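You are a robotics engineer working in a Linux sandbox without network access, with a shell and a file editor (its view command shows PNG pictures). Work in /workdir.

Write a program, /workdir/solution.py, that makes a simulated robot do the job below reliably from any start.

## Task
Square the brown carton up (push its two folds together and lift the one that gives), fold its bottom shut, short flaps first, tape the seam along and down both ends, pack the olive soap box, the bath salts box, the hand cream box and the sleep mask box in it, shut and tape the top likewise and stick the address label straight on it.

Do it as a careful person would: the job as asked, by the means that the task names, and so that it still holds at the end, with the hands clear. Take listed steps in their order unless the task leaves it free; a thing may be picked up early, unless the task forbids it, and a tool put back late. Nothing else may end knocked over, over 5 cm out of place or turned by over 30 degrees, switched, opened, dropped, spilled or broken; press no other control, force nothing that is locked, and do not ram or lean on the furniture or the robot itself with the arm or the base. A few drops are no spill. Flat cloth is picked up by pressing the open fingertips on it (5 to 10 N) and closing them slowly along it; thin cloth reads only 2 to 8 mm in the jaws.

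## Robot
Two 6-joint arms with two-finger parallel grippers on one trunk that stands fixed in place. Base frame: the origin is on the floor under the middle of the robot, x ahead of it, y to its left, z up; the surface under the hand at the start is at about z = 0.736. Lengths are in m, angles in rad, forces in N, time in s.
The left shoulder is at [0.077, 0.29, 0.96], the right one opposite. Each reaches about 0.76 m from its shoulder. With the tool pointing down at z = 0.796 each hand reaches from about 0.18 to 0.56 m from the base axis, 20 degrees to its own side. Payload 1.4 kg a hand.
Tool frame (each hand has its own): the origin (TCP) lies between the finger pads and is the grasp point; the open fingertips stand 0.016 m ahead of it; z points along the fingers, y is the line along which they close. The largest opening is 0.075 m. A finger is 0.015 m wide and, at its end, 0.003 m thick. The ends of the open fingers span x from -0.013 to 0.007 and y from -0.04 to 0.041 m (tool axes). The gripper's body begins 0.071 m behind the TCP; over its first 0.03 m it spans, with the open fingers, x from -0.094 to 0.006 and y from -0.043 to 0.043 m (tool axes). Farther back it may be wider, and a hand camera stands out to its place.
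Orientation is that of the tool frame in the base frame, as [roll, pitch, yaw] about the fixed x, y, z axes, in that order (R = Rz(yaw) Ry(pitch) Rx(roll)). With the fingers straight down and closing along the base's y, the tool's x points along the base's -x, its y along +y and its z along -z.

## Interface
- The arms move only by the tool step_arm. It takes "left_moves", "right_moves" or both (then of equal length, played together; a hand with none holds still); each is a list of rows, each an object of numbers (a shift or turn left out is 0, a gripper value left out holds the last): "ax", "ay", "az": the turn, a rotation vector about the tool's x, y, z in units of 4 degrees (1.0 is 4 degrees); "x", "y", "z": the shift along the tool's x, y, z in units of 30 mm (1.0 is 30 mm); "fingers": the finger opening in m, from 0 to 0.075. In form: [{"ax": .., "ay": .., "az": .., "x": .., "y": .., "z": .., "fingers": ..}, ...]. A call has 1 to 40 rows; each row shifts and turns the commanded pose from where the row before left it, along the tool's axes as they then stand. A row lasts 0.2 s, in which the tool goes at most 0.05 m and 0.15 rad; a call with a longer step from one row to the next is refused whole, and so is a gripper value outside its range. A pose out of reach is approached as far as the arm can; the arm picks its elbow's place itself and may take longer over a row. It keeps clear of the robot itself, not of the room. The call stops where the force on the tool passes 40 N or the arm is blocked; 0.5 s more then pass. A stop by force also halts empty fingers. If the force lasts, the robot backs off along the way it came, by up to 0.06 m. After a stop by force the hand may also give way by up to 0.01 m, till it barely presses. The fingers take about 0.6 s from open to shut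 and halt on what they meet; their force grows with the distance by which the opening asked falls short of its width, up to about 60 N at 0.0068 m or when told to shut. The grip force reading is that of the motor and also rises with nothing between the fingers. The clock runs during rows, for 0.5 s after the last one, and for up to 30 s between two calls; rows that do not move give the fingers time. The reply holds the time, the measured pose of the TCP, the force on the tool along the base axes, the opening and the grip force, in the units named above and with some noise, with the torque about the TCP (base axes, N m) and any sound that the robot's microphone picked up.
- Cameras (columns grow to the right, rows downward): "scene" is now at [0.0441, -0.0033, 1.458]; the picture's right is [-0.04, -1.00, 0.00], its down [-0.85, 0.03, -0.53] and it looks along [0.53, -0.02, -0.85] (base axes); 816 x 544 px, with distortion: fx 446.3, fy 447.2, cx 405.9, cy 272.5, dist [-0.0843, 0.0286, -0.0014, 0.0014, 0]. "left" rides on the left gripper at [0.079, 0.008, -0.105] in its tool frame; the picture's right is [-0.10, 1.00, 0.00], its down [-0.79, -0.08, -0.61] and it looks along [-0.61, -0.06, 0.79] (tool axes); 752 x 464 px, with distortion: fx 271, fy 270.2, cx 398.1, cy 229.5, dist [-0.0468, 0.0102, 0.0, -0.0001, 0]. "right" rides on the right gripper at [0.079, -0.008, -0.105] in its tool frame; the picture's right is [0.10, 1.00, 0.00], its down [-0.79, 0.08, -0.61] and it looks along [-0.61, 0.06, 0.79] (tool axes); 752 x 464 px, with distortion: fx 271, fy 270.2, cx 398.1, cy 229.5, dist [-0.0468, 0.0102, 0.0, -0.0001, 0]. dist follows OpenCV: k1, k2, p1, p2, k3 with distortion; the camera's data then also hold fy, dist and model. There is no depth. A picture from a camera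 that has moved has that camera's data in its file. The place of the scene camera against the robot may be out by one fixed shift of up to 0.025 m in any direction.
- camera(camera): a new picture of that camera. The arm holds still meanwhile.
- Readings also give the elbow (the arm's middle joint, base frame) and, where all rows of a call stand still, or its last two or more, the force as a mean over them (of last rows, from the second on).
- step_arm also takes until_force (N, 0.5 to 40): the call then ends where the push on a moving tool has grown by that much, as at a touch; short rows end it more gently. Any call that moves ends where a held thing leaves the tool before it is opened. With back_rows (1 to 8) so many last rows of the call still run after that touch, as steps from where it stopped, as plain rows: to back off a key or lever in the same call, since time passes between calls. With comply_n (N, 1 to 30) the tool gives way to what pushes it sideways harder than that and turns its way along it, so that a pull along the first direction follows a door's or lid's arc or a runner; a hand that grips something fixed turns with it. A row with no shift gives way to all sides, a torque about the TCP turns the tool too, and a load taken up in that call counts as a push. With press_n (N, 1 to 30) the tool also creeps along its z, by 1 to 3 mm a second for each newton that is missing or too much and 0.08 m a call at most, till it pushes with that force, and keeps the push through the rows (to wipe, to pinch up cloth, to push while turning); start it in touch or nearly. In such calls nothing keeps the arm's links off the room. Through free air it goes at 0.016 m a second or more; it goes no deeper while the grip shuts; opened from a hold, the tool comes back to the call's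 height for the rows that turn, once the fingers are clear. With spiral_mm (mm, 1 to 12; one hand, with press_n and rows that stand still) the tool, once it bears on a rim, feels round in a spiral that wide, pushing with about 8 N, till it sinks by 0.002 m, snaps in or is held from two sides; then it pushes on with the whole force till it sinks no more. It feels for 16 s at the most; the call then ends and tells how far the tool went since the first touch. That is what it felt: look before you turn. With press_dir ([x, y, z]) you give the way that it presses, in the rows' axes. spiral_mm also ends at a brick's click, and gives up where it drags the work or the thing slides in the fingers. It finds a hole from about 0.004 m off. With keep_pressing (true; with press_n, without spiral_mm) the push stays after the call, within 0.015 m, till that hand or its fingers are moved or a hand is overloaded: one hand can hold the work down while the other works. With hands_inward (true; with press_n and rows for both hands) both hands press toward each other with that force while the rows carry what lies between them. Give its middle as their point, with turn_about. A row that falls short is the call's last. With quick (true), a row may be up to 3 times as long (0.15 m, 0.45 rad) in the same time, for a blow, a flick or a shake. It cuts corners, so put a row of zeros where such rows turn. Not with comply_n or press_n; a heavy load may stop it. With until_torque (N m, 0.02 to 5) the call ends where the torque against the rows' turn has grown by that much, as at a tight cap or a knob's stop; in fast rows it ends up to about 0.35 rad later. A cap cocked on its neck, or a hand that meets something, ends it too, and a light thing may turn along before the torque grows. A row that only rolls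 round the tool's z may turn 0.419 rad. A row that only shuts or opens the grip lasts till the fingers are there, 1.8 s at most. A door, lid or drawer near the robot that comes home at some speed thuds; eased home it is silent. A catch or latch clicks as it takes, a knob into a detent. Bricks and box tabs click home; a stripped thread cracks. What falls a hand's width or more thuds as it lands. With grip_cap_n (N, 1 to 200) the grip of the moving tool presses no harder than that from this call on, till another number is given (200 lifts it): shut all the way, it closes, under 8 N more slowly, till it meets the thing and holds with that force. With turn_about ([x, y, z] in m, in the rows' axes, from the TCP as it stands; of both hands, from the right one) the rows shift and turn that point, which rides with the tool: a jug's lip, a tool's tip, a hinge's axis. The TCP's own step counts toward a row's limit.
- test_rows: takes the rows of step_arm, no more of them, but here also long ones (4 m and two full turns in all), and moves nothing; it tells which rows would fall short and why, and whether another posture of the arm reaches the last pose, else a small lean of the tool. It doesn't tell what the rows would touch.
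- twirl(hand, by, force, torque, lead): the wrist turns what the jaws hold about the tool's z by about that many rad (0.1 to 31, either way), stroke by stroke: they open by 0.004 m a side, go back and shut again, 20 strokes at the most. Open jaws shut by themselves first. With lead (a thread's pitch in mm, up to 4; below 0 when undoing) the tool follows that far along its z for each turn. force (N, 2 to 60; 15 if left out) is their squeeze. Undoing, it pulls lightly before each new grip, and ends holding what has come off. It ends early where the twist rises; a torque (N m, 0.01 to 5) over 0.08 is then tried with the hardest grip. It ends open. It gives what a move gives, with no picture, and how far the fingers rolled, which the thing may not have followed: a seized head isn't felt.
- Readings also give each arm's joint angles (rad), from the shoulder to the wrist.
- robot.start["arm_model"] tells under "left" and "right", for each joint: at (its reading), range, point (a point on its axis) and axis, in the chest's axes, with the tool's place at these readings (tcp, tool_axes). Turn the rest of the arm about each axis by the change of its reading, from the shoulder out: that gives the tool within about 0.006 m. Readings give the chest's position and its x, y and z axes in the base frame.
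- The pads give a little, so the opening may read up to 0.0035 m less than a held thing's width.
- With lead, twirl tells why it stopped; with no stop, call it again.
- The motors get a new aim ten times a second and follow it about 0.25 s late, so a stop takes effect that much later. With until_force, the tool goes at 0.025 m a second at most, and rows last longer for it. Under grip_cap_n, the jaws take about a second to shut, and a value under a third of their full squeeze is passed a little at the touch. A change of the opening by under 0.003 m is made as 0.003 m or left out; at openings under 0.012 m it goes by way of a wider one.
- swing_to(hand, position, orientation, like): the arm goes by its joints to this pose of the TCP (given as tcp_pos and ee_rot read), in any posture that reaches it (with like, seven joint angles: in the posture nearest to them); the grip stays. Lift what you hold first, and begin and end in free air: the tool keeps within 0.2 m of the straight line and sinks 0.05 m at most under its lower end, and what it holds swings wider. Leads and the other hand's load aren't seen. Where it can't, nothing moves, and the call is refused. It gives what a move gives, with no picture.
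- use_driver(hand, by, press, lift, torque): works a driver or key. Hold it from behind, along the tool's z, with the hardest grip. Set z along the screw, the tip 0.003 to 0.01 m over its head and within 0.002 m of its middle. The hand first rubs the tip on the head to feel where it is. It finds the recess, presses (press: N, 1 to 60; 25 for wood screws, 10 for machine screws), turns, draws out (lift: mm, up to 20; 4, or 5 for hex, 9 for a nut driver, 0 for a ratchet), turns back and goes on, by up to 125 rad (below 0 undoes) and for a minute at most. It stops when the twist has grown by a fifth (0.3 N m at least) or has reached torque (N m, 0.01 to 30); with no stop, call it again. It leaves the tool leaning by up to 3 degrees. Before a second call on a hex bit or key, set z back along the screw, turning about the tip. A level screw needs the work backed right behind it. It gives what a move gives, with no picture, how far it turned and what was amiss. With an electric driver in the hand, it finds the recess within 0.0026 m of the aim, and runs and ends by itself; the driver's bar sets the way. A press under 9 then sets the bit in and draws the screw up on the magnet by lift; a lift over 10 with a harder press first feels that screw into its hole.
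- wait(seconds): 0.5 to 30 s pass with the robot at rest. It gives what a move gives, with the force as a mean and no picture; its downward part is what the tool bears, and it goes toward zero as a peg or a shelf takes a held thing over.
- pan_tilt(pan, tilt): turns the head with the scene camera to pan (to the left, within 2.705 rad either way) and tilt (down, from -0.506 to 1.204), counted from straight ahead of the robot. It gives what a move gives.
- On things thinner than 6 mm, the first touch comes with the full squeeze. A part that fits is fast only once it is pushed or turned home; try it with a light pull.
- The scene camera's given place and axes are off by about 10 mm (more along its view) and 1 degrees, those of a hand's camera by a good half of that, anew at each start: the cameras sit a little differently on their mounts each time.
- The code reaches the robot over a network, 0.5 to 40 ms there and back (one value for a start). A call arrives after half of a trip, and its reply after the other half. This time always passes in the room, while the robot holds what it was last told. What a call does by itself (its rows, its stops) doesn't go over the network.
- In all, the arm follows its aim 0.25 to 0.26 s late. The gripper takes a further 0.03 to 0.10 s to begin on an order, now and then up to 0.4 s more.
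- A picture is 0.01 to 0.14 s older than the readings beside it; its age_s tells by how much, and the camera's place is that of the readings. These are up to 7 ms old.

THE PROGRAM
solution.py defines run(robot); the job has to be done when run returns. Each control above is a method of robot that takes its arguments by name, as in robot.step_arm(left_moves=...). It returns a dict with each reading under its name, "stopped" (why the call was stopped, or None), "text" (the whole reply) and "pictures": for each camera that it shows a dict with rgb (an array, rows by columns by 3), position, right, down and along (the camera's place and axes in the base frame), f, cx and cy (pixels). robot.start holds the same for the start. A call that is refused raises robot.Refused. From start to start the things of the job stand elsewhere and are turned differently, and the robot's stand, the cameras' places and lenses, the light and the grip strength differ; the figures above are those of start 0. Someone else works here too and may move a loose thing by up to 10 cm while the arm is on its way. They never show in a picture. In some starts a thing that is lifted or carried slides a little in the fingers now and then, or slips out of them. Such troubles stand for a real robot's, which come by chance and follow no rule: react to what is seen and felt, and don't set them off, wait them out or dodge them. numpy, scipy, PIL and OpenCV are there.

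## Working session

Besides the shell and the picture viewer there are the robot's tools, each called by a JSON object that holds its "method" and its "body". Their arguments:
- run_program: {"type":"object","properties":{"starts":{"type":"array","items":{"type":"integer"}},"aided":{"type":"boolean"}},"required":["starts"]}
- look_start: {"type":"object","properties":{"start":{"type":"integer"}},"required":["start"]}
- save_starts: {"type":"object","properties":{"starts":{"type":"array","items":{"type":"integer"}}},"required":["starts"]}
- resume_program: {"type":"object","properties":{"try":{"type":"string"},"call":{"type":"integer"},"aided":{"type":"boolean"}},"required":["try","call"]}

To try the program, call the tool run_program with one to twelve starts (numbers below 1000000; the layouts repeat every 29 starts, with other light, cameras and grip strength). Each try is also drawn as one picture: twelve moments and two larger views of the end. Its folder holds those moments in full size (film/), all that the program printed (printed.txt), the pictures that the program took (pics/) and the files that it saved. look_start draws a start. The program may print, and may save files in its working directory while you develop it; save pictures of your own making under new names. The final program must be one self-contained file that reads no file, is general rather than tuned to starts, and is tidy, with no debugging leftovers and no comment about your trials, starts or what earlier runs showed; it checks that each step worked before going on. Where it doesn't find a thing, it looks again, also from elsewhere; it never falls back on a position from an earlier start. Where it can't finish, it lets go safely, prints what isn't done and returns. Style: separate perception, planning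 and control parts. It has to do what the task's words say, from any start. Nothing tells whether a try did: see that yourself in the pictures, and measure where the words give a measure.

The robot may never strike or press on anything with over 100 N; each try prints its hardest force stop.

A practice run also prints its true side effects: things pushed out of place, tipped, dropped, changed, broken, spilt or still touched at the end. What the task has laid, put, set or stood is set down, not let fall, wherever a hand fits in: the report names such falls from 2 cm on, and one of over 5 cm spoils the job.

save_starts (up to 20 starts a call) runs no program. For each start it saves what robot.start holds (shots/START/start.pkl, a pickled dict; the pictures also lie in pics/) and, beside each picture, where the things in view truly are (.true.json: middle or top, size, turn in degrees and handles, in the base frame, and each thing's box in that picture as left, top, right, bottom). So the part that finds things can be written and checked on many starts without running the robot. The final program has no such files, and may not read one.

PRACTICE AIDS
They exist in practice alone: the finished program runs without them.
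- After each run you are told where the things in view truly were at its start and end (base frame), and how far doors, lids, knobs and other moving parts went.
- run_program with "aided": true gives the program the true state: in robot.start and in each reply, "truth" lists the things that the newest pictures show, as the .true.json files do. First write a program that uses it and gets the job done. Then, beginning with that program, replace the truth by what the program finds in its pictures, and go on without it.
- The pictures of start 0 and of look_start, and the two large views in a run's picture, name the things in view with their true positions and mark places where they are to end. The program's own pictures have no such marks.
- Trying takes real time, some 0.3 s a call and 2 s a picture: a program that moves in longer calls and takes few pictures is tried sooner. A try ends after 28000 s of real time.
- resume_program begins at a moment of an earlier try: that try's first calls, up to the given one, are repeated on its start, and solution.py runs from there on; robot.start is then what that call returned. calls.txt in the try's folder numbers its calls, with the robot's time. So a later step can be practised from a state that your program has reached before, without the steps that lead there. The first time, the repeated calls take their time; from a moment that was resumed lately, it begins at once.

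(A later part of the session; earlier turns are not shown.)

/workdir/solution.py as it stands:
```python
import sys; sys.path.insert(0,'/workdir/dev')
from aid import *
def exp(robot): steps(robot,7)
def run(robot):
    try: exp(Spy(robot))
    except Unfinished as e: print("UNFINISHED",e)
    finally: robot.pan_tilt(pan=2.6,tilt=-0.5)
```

```bash
cd /workdir && sed -n 290,540p src/60_moves.py
```

```text
    do.mind((box_gaps(stacked([beside_fold]), place(goal, GUN_BALLS[:, :3])) - GUN_BALLS[:, 3]).min())
    return move_gun(do, gun, goal)


def turn_gun(do, gun):
    """Lay the gun so that it can be taken for taping."""
    goal = vec(do.choose(0.35, 0.47, 0.62), do.choose(-0.7, -0.53, -0.42), gun[0][2]), rot_z(rad(do.choose(10, 40, 80)))
    do.fit_in(goal, GUN_BALLS, GUN_FEET)
    move_gun(do, gun, goal)
    do.ahead(take_gun, goal, taping_grip(do))
    return goal


def tape(do, carton, gun):
    """Press the long flaps shut and tape up the right end, along the seam and down the left end, where the blade cuts."""
    grip, wall, top = taping_grip(do), END + 0.0125, TOP + 0.0125

    def roller(x, z, elevation, force=(0.0, 0.0, 0.0)):
        pose = holding((x, 0.0, z), rot_y(rad(elevation)) @ rot_x(SQUARE), ROLLER)
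        return pushing(compose(compose(carton.pose, pose), grip), carton.pose[1] @ force)

    def roll(*where, **left):
        do.move(0.008, steer=["right"], right=roller(*where), **left)

    rising, falling = do.choose(100, 108, 114), do.choose(34, 40, 43)
    gun = take_gun(do, gun, grip, carton.panels())
    do.move(0.025, right=above(compose(gun, grip), 0.08))
    do.travel(right=roller(wall + 0.035, 0.01, rising))
    grip = do.see("gun_grip", grip)
    do.take("right", 2 * HANDLE[1][1], load_of(grip, GUN_BALLS, GUN_WEIGHT, GUN_CENTRE, ROLLER))

    press = partial(touching, carton.pose, R=slanting(carton.pose, do.choose(35, 45, 60)))
    do.travel(OPEN, left=press((-0.075, 0.0, TOP + 0.08)))
    do.among(carton.panels(but=ENDS + SIDES))
    do.move(0.012, left=press((-0.075, 0.0, TOP + 0.04), force=(0, 0, -5)))
    do.move(0.012, {"left": 0.035}, left=press((-0.075, 0.0, TOP), force=(0, 0, -12)))
    carton = do.see("standing", carton.folded(ENDS + SIDES, 90))
    do.among(carton.panels())

    do.move(0.015, settle=["right"], right=roller(wall + 0.012, -0.003, rising))
    roll(wall, -0.003, rising, -5 * X, left=press((-0.075, 0.0, TOP), force=(3, 0, -12)))
    roll(wall, 0.022, rising, -5 * X)
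    roll(wall, 0.042, rising, -4 * X)
    roll(wall, top + 0.004, 104, left=press((-0.075, 0.0, TOP), force=(0, 0, -12)))
    roll(0.097, top + 0.004, 100)
    roll(0.097, top, 98, -7 * UP)
    roll(0.06, top, 90, -7 * UP)

    do.move(0.025, left=press((-0.115, 0.0, TOP + 0.05)))
    R = carton.pose[1] @ tool(do.choose(-90, -35, 20), do.choose(20, 50, 62), do.choose(-100, -25, 50))
    steady = partial(touching, carton.pose, (do.choose(-0.09, -0.06, 0.05), do.choose(0.05, 0.06, 0.066), TOP), R)
    do.travel(0.0, left=above(backed(steady(), 0.03), 0.01))
    for x in (0.02, -0.03, -0.07):
        roll(x, top, 80 + 200 * x, -7 * UP)
    do.move(0.012, left=[steady(), steady((0, 0, -12))])
    roll(-0.102, top, 62, -6 * UP)
    roll(-0.104, top + 0.002, 62)
    roll(-wall - 0.006, top + 0.002, 55)
    roll(-wall - 0.006, 0.04, falling)
    for z, elevation in ((0.04, falling), (0.018, falling), (-0.003, falling), (-0.003, 52), (-0.003, 62)):
        roll(-wall, z, elevation, 4.5 * X, left=steady((-3, 0, -12)))
    roll(-wall - 0.03, -0.003, 60, left=steady((0, 0, -10)))
    do.move(0.02, left=[steady(), above(backed(steady(), 0.03), 0.01)])
    do.rest("left")
    do.travel(right=above(compose(gun, grip), 0.05))
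    lay_gun(do, gun, grip, carton.panels())
    return carton


# ---- Carrying the carton

def carry(do, way, spins):
    """Pinch the carton's end walls between the closed fingertips, and lead the point between them through level or rolled poses."""
    R = {hand: slanting((None, np.eye(3)), SIDE[hand] * do.choose(35, 50, 66), do.choose(*spins), do.choose(-105, -90, -75)) for hand in HANDS}

    def tips(pose, gap, force, down=0.0):
        return {hand: touching(pose, -SIDE[hand] * (END + gap) * X, pose[1] @ R[hand], SIDE[hand] * force * X - down * pose[1][2]) for hand in HANDS}

    do.travel(0.0, **tips(way[0], 0.025, 0))
    do.move(0.01, **tips(way[0], 0, 0))
    do.move(0.01, **tips(way[0], 0, 11))
    do.among([])
    for pose in way[1:-1]:
        do.move(0.015, **tips(pose, 0, 11, -0.5))
    for gap, force, down in ((0, 11, 1.5), (0, 0, 0), (0.025, 0, 0)):
        do.move(0.01, **tips(way[-1], gap, force, down))


def roll_over(do, carton, height, lifts):
    """Roll the carton a quarter turn away from the robot, at these heights over the table."""
    start = place(carton.pose, -0.012 * UP), rot_z(heading(carton.pose[1][:, 0]))
    goal = spot(do, height, -115, -88, -60)
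    way = [compose(blend((vec(*start[0][:2], height), start[1]), goal, t), (lift * UP, rot_x(-rad(angle))))
           for t, angle, lift in zip((0.4, 1, 1, 1), (10, 45, 80, 88), lifts)]
    do.among(carton.panels())
    carry(do, [start] + way, (35, 65, 95))
    carton = carton.moved(start, compose(goal, (lifts[-1] * UP, rot_x(-SQUARE))))
    do.fit_in(above(goal, 0.03), CARTON_BALLS, FEET)
    do.fit_in((place(carton.pose, -0.045 * UP), goal[1]), CARTON_BALLS, [(0.0, 0.05, 0.0)])
    return carton


def lay_down(do, carton, height):
    carton = roll_over(do, carton, height, (0.15, 0.155, 0.11, 0.084))
    do.ahead(roll_over, carton, height, (0.11, 0.118, 0.09, 0.0645))
    return carton


def set_upright(do, carton, height):
    carton = roll_over(do, carton, height, (0.11, 0.118, 0.09, 0.0645)).inverted()
    do.ahead(try_packing, carton)
    return carton


def shift_shut(do, carton, following):
    """Slide the carton, whose upper end is shut, to where a manoeuvre can follow."""
    goal = spot(do, carton.pose[0][2], -115, -80, -35)
    way = [blend(carton.pose, goal, t)[:2] for t in (1 / 3, 2 / 3, 1)]
    for pose in way:
        do.fit_in(pose, CARTON_BALLS, FEET)
    slide(do, (carton.pose, vec(END, SHORT / 2 + BOARD, TOP)), way)
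    do.ahead(following, carton.at(goal))
    return carton.at(goal)


def shift_open(do, carton, following):
    """Carry the open carton to where a manoeuvre can follow."""
    start = above(carton.pose, 0.01)
    goal = spot(do, start[0][2], -115, -80, -35)
    do.among(carton.panels())
    way = [blend(start, goal, t)[:2] for t in np.linspace(0, 1, 4)]
    carry(do, [start] + [above(pose, 0.01) for pose in way] + [goal], (-10, 30, 80))
    for pose in way[1:]:
        do.fit_in(above(pose, -0.01), CARTON_BALLS, FEET)
    carton = carton.at(above(goal, -0.01))
    do.ahead(following, carton)
    return carton


# ---- Packing

QUARTERS = ((-1, 1), (1, 1), (-1, -1), (1, -1))
GENTLE = 14


def box_grip(do, half, *leans):
    """A hand's pose on one of the goods, which it holds across its width."""
    return holding((do.choose(-1, 0, 1) * (half[0] - 0.016), 0.0, max(half[2] - 0.024, 0.006 - half[2])), tool(0, do.choose(*leans)))


def pick_box(do, hand, name, box, grip, around):
    (pose, half), askew = box, compose((np.zeros(3), rot_x(rad(do.choose(-12, 0, 12)))), grip)
    do.among([box] + around)
    do.travel(min(2 * half[1] + 0.024, OPEN), **{hand: above(compose(pose, askew), 0.06)})
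    pose = do.see("box", pose, name)
    do.among([(pose, half)] + around)
    do.move(0.02, settle=[hand], **{hand: above(compose(pose, askew), 0.035)})
    do.move(0.012, **{hand: compose(pose, askew)})
    do.take(hand, 2 * half[1], load_of(grip, filling(half, 0.012), 1.0), GENTLE)
    do.among(around)
    do.move(0.02, **{hand: above(compose(pose, askew), 0.05)})


def put_box(do, hand, box, grip, entry, around):
    """Bring a box down from a height to its place, and let go of it."""
    pose = compose(box[0], compose((0.006 * UP, rot_x(rad(do.choose(-24, 0, 24)))), grip))
    over = swung(above(pose, entry), pose[0], rad([do.choose(-12, 0, 12), do.choose(-12, 0, 12), 0.0]))
    over = over[0], turn(rad([do.choose(-25, 0, 25), do.choose(-25, 0, 25), 0.0])) @ over[1]
    do.among(around)
    do.travel(**{hand: over})
    do.move(0.02, settle=[hand], **{hand: blend(pose, over, 0.02 / entry)})
    do.move(0.008, **{hand: pose})
    do.release(hand, 0.011)
    do.move(0.02, **{hand: over})


def put_in(do, hand, half, grip, carton, quarter, packed):
    """Set a box down in a quarter of the carton."""
    least, most = half[:2] + (0.004, 0.009), vec(LONG, SHORT) / 2 - half[:2] - (0.008, 0.011)
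    middle = (least + (most - least) * (do.choose(0, 0.3, 1), do.choose(0, 0.3, 1))) * quarter
    box = compose(carton.pose, (vec(*middle, half[2] - SHORT_HINGE + BOARD / 2), rot_z(np.pi * (quarter[0] > 0)))), half
    put_box(do, hand, box, grip, 0.19, carton.panels() + packed)
    return box


def try_packing(do, carton):
    """A rehearsal of packing, with a box of the largest kind."""
    half = vec(0.04, 0.025, 0.016)
    for quarter in QUARTERS:
        do.take("right", 2 * half[1])
        put_in(do, "right", half, box_grip(do, half, -30, -18, 10), carton, quarter, [])


def pack(do, name, box, carton, quarter, packed):
    grip = box_grip(do, box[1], -30, -18, 10)
    pick_box(do, "right", name, box, grip, carton.panels())
    return put_in(do, "right", box[1], grip, carton, quarter, packed)


def pass_on(do, name, box, carton, quarter, packed, hand, yaw):
    """Lay a box where the right hand can take it for packing."""
    (middle, _), half = box
    grip = box_grip(do, half, -30, 0, 45)
    goal = vec(do.choose(0.26, 0.4, 0.6), do.choose(-0.12, 0.02, 0.15), middle[2]), rot_z(rad(yaw + do.choose(-70, 0, 70)))
    do.fit_in(goal, filling(half + 0.005, 0.012), CORNERS[::2] * half)
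    pick_box(do, hand, name, box, grip, carton.panels())
    put_box(do, hand, (goal, half), grip, 0.06, carton.panels())
    do.ahead(pack, name, (goal, half), carton, quarter, packed)
    return goal, half


# ---- Labelling

def stick_label(do, carton, label):
    """Peel the label off its feeder by its free end, lay it on the near half of the top, and dab it down."""
    yaw, pitch, aside = do.choose(-25, 0, 25), do.choose(52, 65, 75), do.choose(-0.015, 0.0, 0.015)

    def pinch(frame, x, z, pitch):
        return compose(frame, holding((x, aside, z), tool(yaw, pitch, 90)))

    do.among(carton.panels() + within_frame(label, [FEEDER]))
    do.travel(0.036, left=pinch(label, -0.075, 0.002, pitch))
    label = do.see("label", label)
    do.move(0.012, settle=["left"], left=[pinch(label, -0.07, -0.003, pitch), pinch(label, -0.039, -0.003, pitch)])
    do.take("left", 0.0)
    do.move(0.008, left=[pinch(label, -0.044, 0.017, pitch), pinch(label, -0.059, 0.057, pitch)])
    do.move(0.015, left=pinch(label, -0.099, 0.137, pitch))
    do.take("left", 0.0, Load(np.array([(0.0, 0.0, 0.075, 0.05)])))

    goal, pitch = compose(carton.pose, (vec(0.0, -0.037, TOP), np.eye(3))), do.choose(52, 60, 66)
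    R = slanting(goal, -do.choose(5, 25, 45), 0, 180)

    def dab(x, z, force=0.0):
        return touching(goal, (x, 0.0, z), R, -force * UP)

    do.travel(left=pinch(goal, -0.013, 0.11, pitch))
    do.take("left", 0.0)
    do.travel(0.045, right=dab(0.12, 0.05))
    do.move(0.01, left=[pinch(goal, x, z, pitch) for x, z in ((-0.013, 0.062), (-0.029, 0.04), (-0.038, 0.012))])
    do.move(0.015, right=[pose for x in (0.04, 0.015) for pose in (dab(x, 0.015), dab(x, 0), dab(x, 0, 7), dab(x, 0.015))][:-1])
    do.release("left", 0.014)
    do.move(0.01, left=[pinch(goal, -0.075, 0.018, pitch), pinch(goal, -0.13, 0.06, pitch)])
    do.rest("left")
    do.move(0.015, right=[dab(0.015, 0.012)] + [pose for x in (-0.01, -0.03, -0.05) for pose in (dab(x, 0.012), dab(x, 0), dab(x, 0, 7), dab(x, 0.012))])
    return goal
```

```bash
cd /workdir && cat src/70_perform.py src/80_job.py dev/aid.py dev/mk.sh
```

```text
# ======================================================================================
# Control: performing a planned manoeuvre
# ======================================================================================

def go(rig, table, boxes, hand, goal, fingers=None, margins=(0.025, 0.008)):
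    """Bring an arm to some joint angles, round the things."""
    fingers = {} if fingers is None else {hand: fingers}
    space, start = Space(rig, table, boxes, **fingers), rig.arm[hand].joints(rig.aim[hand])
    if fingers or np.abs(goal - start).max() > 0.001:
        way = next(filter(None, (space.route(hand, start, goal, margin) for margin in margins)), None)
        if way is None:
            raise Unfinished("the %s arm has no free way" % hand)
        rig.trim[hand] = np.zeros(6)
        rig.sweep(fingers=fingers, **{hand: way})


class Performance(Actor):
    """Plays a planned manoeuvre on the robot, and plans the rest anew after each look."""

    def __init__(self, rig, senses, plan):
        super().__init__(plan.chosen)
        self.rig, self.senses, self.plan = rig, senses, plan

    def see(self, sense, expected, *details):
        self.plan.seen.append(getattr(self.senses, sense)(expected, *details))
        if self.plan.ease() < TIGHT:
            self.plan.improve()
        if self.plan.ease(with_following=False) < -ROOMY:
            raise Unfinished("the work has moved out of reach")
        return self.plan.seen[-1]

    def go(self, hand, pose, fingers=None):
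        go(self.rig, self.plan.space.table, self.plan.space.things + self.work, hand, self.rig.arm[hand].joints(pose), fingers)

    def travel(self, fingers=None, **poses):
        """Bring the hands through free air to poses, one after the other."""
        for hand, pose in poses.items():
            self.go(hand, pose, fingers)
        self.rig.settle(*poses)

    def rest(self, *hands):
        for hand in hands:
            self.go(hand, WATCH[hand])

    def move(self, step, fingers=None, hold=0, steer=(), settle=(), **ways):
        """Move in straight lines, by `step` a row. Then the hands in `steer` or `settle` make up for their lag."""
        self.rig.move(step, fingers, hold, **ways)
        self.rig.settle(*settle)
        for hand in steer:
            self.rig.steer(hand)

    def grip(self, **openings):
        self.rig.grip(**openings)

    def take(self, hand, thickness, load=Load(), most=200):
        """Shut a hand on something that thick."""
        self.rig.grip(most, **{hand: 0.0})
        if not max(0.4 * thickness, thickness - 0.012, 0.0002) < self.rig.width(hand) < 1.2 * thickness + 0.005:
            raise Unfinished("the %s hand has missed its grip" % hand)
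        self.rig.load[hand] = load

    def release(self, hand, by):
        self.rig.load[hand], self.rig.trim[hand] = Load(), self.rig.trim[hand] * (self.rig.load[hand].weight < 2)
        self.rig.grip(**{hand: self.rig.width(hand) + by})


# ======================================================================================
# The job
# ======================================================================================

ASIDE = {"left": (vec(0.18, 0.52, 1.0), tool(55, 10)), "right": (vec(0.17, -0.55, 1.0), tool(-60, 10))}
ROUGH_TABLE_HEIGHT = 0.736


def turned(box, flip):
    return (box[0][0], box[0][1] @ rot_z(np.pi * flip)), box[1]


class Job:
    """The steps of the job, and what is known of the things between them."""

    def __init__(self, rig, senses):
        self.rig, self.senses = rig, senses
        self.table = self.flat = self.carton = self.gun = self.gun_home = self.label = None
        self.goods, self.packed = {}, {}

    def things(self, *but):
        named = {name: [box] for name, box in self.goods.items()}
        named["carton"] = [self.carton.bounds() if self.carton else (above(self.flat, FLAT_HALF[2]), FLAT_HALF)]
        named["gun"] = within_frame(self.gun, GUN_BOXES)
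        named["label"] = within_frame(self.label, [FEEDER]) + [(self.label, LABEL_HALF)]
        return [box for name, boxes in named.items() if name not in but for box in boxes]

    def plan(self, handled, *manoeuvres, attempts=3):
        return best_plan(Space(self.rig, self.table, self.things(*handled)), manoeuvres, attempts)

    def perform(self, plan):
        if plan.ease(with_following=False) < -TIGHT:
            raise Unfinished("the arms have no room for it")
        return plan.manoeuvre(Performance(self.rig, self.senses, plan))

    def rest(self, poses=WATCH):
        for hand in HANDS:
            go(self.rig, self.table, self.things(), hand, self.rig.arm[hand].joints(poses[hand]))

    def regard(self, carton):
        self.carton = carton
        self.rest()
        self.carton = self.senses.standing(carton)

    def work_on_carton(self, manoeuvre, shift, *handled):
        """Perform a manoeuvre on the standing carton, after shifting that to a better place if need be."""
        plan = self.plan(("carton",) + handled, partial(manoeuvre, carton=self.carton), attempts=2)
        if plan.ease(with_following=False) < 0:
            better = self.plan(("carton",) + handled, partial(shift, carton=self.carton, following=manoeuvre))
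            if better.ease() > plan.ease(with_following=False) + TIGHT / 2:
                self.regard(self.perform(better))
                plan = self.plan(("carton",) + handled, partial(manoeuvre, carton=self.carton))
        return self.perform(plan)

    def tour(self, hand, *stops):
        """Views by a hand's camera from some lists of joint angles."""
        views = []
        for pending in stops:
            while pending:
                goal = pending.pop(int(np.abs(pending - self.rig.joints(hand)).sum(1).argmin()))
                with suppress(Unfinished):
                    go(self.rig, self.table, [], hand, goal, margins=[0.05])
                    views.append(self.rig.look(hand))
        go(self.rig, self.table, [], hand, self.rig.arm[hand].joints(ASIDE[hand]), margins=(0.05, 0.03))
        return views

    def survey(self):
        """Look at the table with all cameras, calibrate the robot on the flat carton, and find the things."""
        rig, senses = self.rig, self.senses
        for hand in HANDS:
            rig.anchor(hand)
        rig.sweep(fingers=dict.fromkeys(HANDS, OPEN), **{hand: [rig.arm[hand].joints(ASIDE[hand])] for hand in HANDS})
        rig.turn_head(-0.2, 1.0)
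        first = [Picture(rig.look(), plan_grid(0.01, ROUGH_TABLE_HEIGHT)[25:55, 50:130].reshape(-1, 3))]
        self.table = senses.table = Table(first[0], ROUGH_TABLE_HEIGHT)
        flat = found(find_flat_carton(first[0], self.table), "flat carton")
        self.table.carve(first, [(flat, FLAT_HALF + 0.008)])
        goods = [box[0][0] for box in (find_goods(name, first, self.table) for name in GOODS) if box]
        beside = {"left": np.median(goods or [flat[0] + 0.35 * Y], 0), "right": (find_gun(first, self.table) or shifted(flat, -0.3 * Y))[0]}
        views = [first[0].view]
        for hand in HANDS:
            space = Space(rig, self.table, [])
            views += self.tour(hand, space.viewpoints(hand, flat[0], 8), space.viewpoints(hand, beside[hand], 3, (0.3, 0.4)))
        views.append(rig.look())
        self.flat = senses.calibrate(views, flat)
        self.table = senses.table = Table(senses.picture(views[-1]), self.flat[0][2])
        pictures = [senses.picture(view) for view in views]
        self.goods = {name: found(find_goods(name, pictures, self.table), name) for name in GOODS}
        self.gun = self.gun_home = found(find_gun(pictures, self.table), "tape gun")
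        self.label = found(find_label(pictures, self.table), "label")
        self.table.carve(pictures, self.things() + [(self.label, LABEL_HALF + 0.03 * UP)] + within_frame(self.gun, [GUN_ROOM]))
        self.rest()

    def move_gun(self, manoeuvre, **details):
        self.gun = self.perform(self.plan(["gun"], partial(manoeuvre, gun=self.gun, **details)))
        self.rest()
        self.gun = self.senses.gun(self.gun)

    def open_carton(self):
        plan = self.plan(["carton"], partial(open_up, flat=self.flat), attempts=1)
        for attempt in range(4):
            if plan.ease() > TIGHT / 2 * (attempt < 2):
                break
            if attempt == 0:
                self.move_gun(clear_gun, flat=self.flat)
            else:
                self.flat = self.perform(self.plan(["carton"], partial(shift_flat, flat=self.flat)))
                self.rest()
                self.flat = self.senses.flat(self.flat)
            plan = self.plan(["carton"], partial(open_up, flat=self.flat), attempts=1 + (attempt > 0))
        self.carton = self.perform(plan)

    def square(self):
        self.regard(self.perform(self.plan(["carton"], partial(stand_up, carton=self.carton))))

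    def fold(self):
        tallest = max((2 * half[2] for _, half in self.packed.values()), default=0.0)
        deepest = 90 + deg(np.arcsin(min((2 * SHORT_HINGE - BOARD - tallest) / FLAP, 0.7)))
        self.regard(self.work_on_carton(partial(fold, gun=self.gun, deepest=deepest), shift_open, "gun"))

    def tape(self):
        self.regard(self.work_on_carton(partial(tape, gun=self.gun), shift_open, "gun"))

    def lay_down(self):
        self.carton = self.work_on_carton(partial(lay_down, height=self.table.height), shift_shut)
        self.carton = self.senses.standing(self.carton)

    def set_upright(self):
        self.regard(self.perform(self.plan(["carton"], partial(set_upright, carton=self.carton, height=self.table.height))))

    def pack(self, name):
        for _ in range(3):
            box, quarter = self.goods[name], QUARTERS[len(self.packed)]
            task = dict(name=name, carton=self.carton, quarter=quarter, packed=within_frame(self.carton.pose, self.packed.values()))
            plan = self.plan(["carton", name], *(partial(pack, box=turned(box, flip), **task) for flip in (0, 1)), attempts=1)
            if plan.ease() > 0:
                break
            self.goods[name] = self.perform(self.plan(["carton", name], *(
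                partial(pass_on, box=turned(box, flip), hand=hand, yaw=yaw, **task) for hand in HANDS for flip in (0, 1) for yaw in (-45, 135)), attempts=2))
            self.rest()
            self.goods[name] = self.senses.box(self.goods[name][0], name), box[1]
        pose, half = self.perform(plan)
        self.packed[name] = compose(invert(self.carton.pose), pose), half
        del self.goods[name]
        self.regard(self.carton)

    def stick_label(self):
        self.work_on_carton(partial(stick_label, label=self.label), shift_shut, "label")
        self.regard(self.carton)

    def return_gun(self):
        self.move_gun(move_gun, goal=self.gun_home)

    def steps(self):
        return [("finding the things", self.survey), ("opening the carton", self.open_carton), ("squaring it up", self.square),
                ("laying the tape gun ready", partial(self.move_gun, turn_gun)), ("folding the bottom", self.fold), ("taping the bottom", self.tape),
                ("laying it on its side", self.lay_down), ("setting it upright", self.set_upright),
                *(("packing the " + name, partial(self.pack, name)) for name in GOODS),
                ("folding the top", self.fold), ("taping the top", self.tape),
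                ("sticking the label on", self.stick_label), ("putting the tape gun back", self.return_gun)]
"runs Job steps with logging; truth senses where asked"
from feas import *
class Truth(Senses):
    "answers from the truth; saves the pictures for offline work"
    USE={'flat','lying','hanging','standing','gun','gun_grip','box','label'}
    def T(s): return s.rig.robot.now
    def carton(s,e):
        for g in (e,e.inverted()):
            c=true_carton(s.now,g);c=c.at(compose(s.G,c.pose));c=c if g is e else c.inverted()
            if c.pose[1][:,2]@e.pose[1][:,2]>0: break
        return c
    def true(s,n,e,*a):
        if n in('lying','hanging','standing'): return s.carton(e)
        if n=='flat':
            c=true_carton(s.now);p=compose(s.G,c.pose);return vec(*p[0][:2],e[0][2]),rot_z(heading(p[1][:,0]))
        if n=='gun': p=compose(s.G,tpose(s.now['red tape gun']));return vec(*p[0][:2],e[0][2]),p[1]
        if n=='label': p=compose(s.G,tpose(s.now['address label']));return p[0],p[1]@rot_z(SQUARE)
        if n=='box':
            t=s.now[a[0]];p=compose(s.G,tpose(t));y=heading(p[1][:,int(t['size'][1]>t['size'][0])]);y0=heading(e[1][:,0]);return vec(*p[0][:2],e[0][2]),rot_z(y0+wrap(y-y0,np.pi))
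        if n=='gun_grip':
            g=s.now['red tape gun'];P=compose(s.rig.pose('right'),invert(e));c=local(P,place(s.G,g['centre']));d=c-local(P,place(s.G,g['handles'][0]))
            return compose(invert((c,rot_y(-np.arctan2(d[2],d[0])))),e)
def diff(a,e):
    if isinstance(a,Carton): return '%s th%.0f up%s lo%s'%(diff(a.pose,e.pose),deg(a.angle),*np.round(deg(a.flaps)).astype(int))
    return 'd%s r%s'%(np.round(local(e,a[0])*1000).astype(int),np.round(deg(turn_of(e[1].T@a[1]))).astype(int))
def sq(t): return ' '.join(t.split()).replace('[ ','[')
def wrapsense(n):
    def f(s,e,*a):
        r=s.rig.robot;n0=r.n;s.now={};real=getattr(Senses,n,None);got=None;look=Rig.look
        def lk(rig,name='scene'): v=look(rig,name);s.now.update(v.truth);return v
        Rig.look=lk
        try:
            if real: got=real(s,e,*a)
            else:
                for c in CAMERAS: s.rig.look(c)
        except Unfinished as x:
            print('   sense',n,'failed:',x)
            if n not in s.USE: raise
        finally:
            Rig.look=look
            try: t=s.true(n,e,*a) if s.now else None
            except (KeyError,AttributeError) as x: t=None
            pickle.dump(dict(sense=n,expected=e,details=a,true=t,got=got,views=(n0+1,r.n),usual=s.usual),open('sense_%04d.pkl'%r.n,'wb'))
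        out=t if n in s.USE and t is not None else got if got is not None else e
        print(sq('#%d %s %s'%(r.n,n,diff(out,e))+(' ERR '+err(got,t) if got is not None and t is not None else '')))
        return out
    setattr(Truth,n,f)
def err(g,t): return diff(Carton(g.pose,g.angle-t.angle,g.flaps-t.flaps),t) if isinstance(g,Carton) else diff(g,t)
for n in list(Truth.USE): wrapsense(n)
_perf=Job.perform
def perform(s,p):
    r=result(p);r=r.pose if isinstance(r,Carton) else r[0] if isinstance(r[0],tuple) else r
    print('>',p.manoeuvre.func.__name__,xy(r),worst(p) if p.ease()<.003 else '');return _perf(s,p)
Job.perform=perform
_call=Rig.call
def call(s,name,**kw):
    "trace of each move to trace.txt"
    r=_call(s,name,**kw)
    if name=='step_arm':
        import traceback
        w=next(('%s:%d'%(fr.name,fr.lineno) for fr in traceback.extract_stack()[::-1] if ('60_moves' in fr.filename or '80_job' in fr.filename) and fr.name!='roll'),'')
        T=s.robot.now;t=''
        try: c=true_carton(T);t='C%s y%.0f z%s th%.0f %s'%(np.round(c.pose[0]*1000).astype(int),deg(heading(c.pose[1][:,0])),np.round(c.pose[1][:,2],2),deg(c.angle),np.round(deg(c.flaps)).astype(int).ravel())
        except Exception: c=None
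        with open('trace.txt','a') as f: print(sq('#%d %s %s %s'%(s.robot.n,w,' '.join('%s lag%s P%s w%.1f'%(h[0],np.round(s.lag(h)*1000).astype(int),np.round(s.push(h)).astype(int),s.width(h)*1000) for h in HANDS if h+'_moves' in kw),t)),file=f)
        with open('trace.pkl','ab') as f: pickle.dump(dict(n=s.robot.n,where=w,T=T,aim=dict(s.aim),pose={h:s.pose(h) for h in HANDS},w={h:s.width(h) for h in HANDS},load=dict(s.load),text=r['text'],t=r.get('t')),f)
    return r
Rig.call=call
def save(J,i):
    r=J.rig.robot;J.rig.robot=None;J.rig.reading={k:v for k,v in J.rig.reading.items() if k!='pictures'}
    pickle.dump((J,r.n,r.T),open('job_%d.pkl'%i,'wb'));J.rig.robot=r;print('== step',i,'at call',r.n,'t %.0f cpu %.0f'%(J.rig.reading['t'],time.process_time()))
def load(robot,run,i):
    J,robot.n,T=pickle.load(open(rundir(run)+'/job_%d.pkl'%i,'rb'));J.rig.robot=robot;robot.T={**T,**robot.T};return J
def steps(robot,last=99,run=None,first=0,skip=()):
    if run: J=load(robot,run,first)
    else: rig=Rig(robot);J=Job(rig,Truth(rig))
    for i,(n,f) in list(enumerate(J.steps()))[first:last+1]:
        if i in skip: continue
        try: f()
        except Unfinished:
            for c in CAMERAS: J.rig.look(c)
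            raise
        if i==0 and robot.T:
            from data import gauge
            J.senses.G=gauge(J.flat,robot.T)
        save(J,i+1)
    return J
#!/bin/bash
{ echo "import sys; sys.path.insert(0,'/workdir/dev')"; echo "from aid import *"; cat; cat <<'X'
def run(robot):
    try: exp(Spy(robot))
    except Unfinished as e: print("UNFINISHED",e)
    finally: robot.pan_tilt(pan=2.6,tilt=-0.5)
X
} > /workdir/solution.py
```

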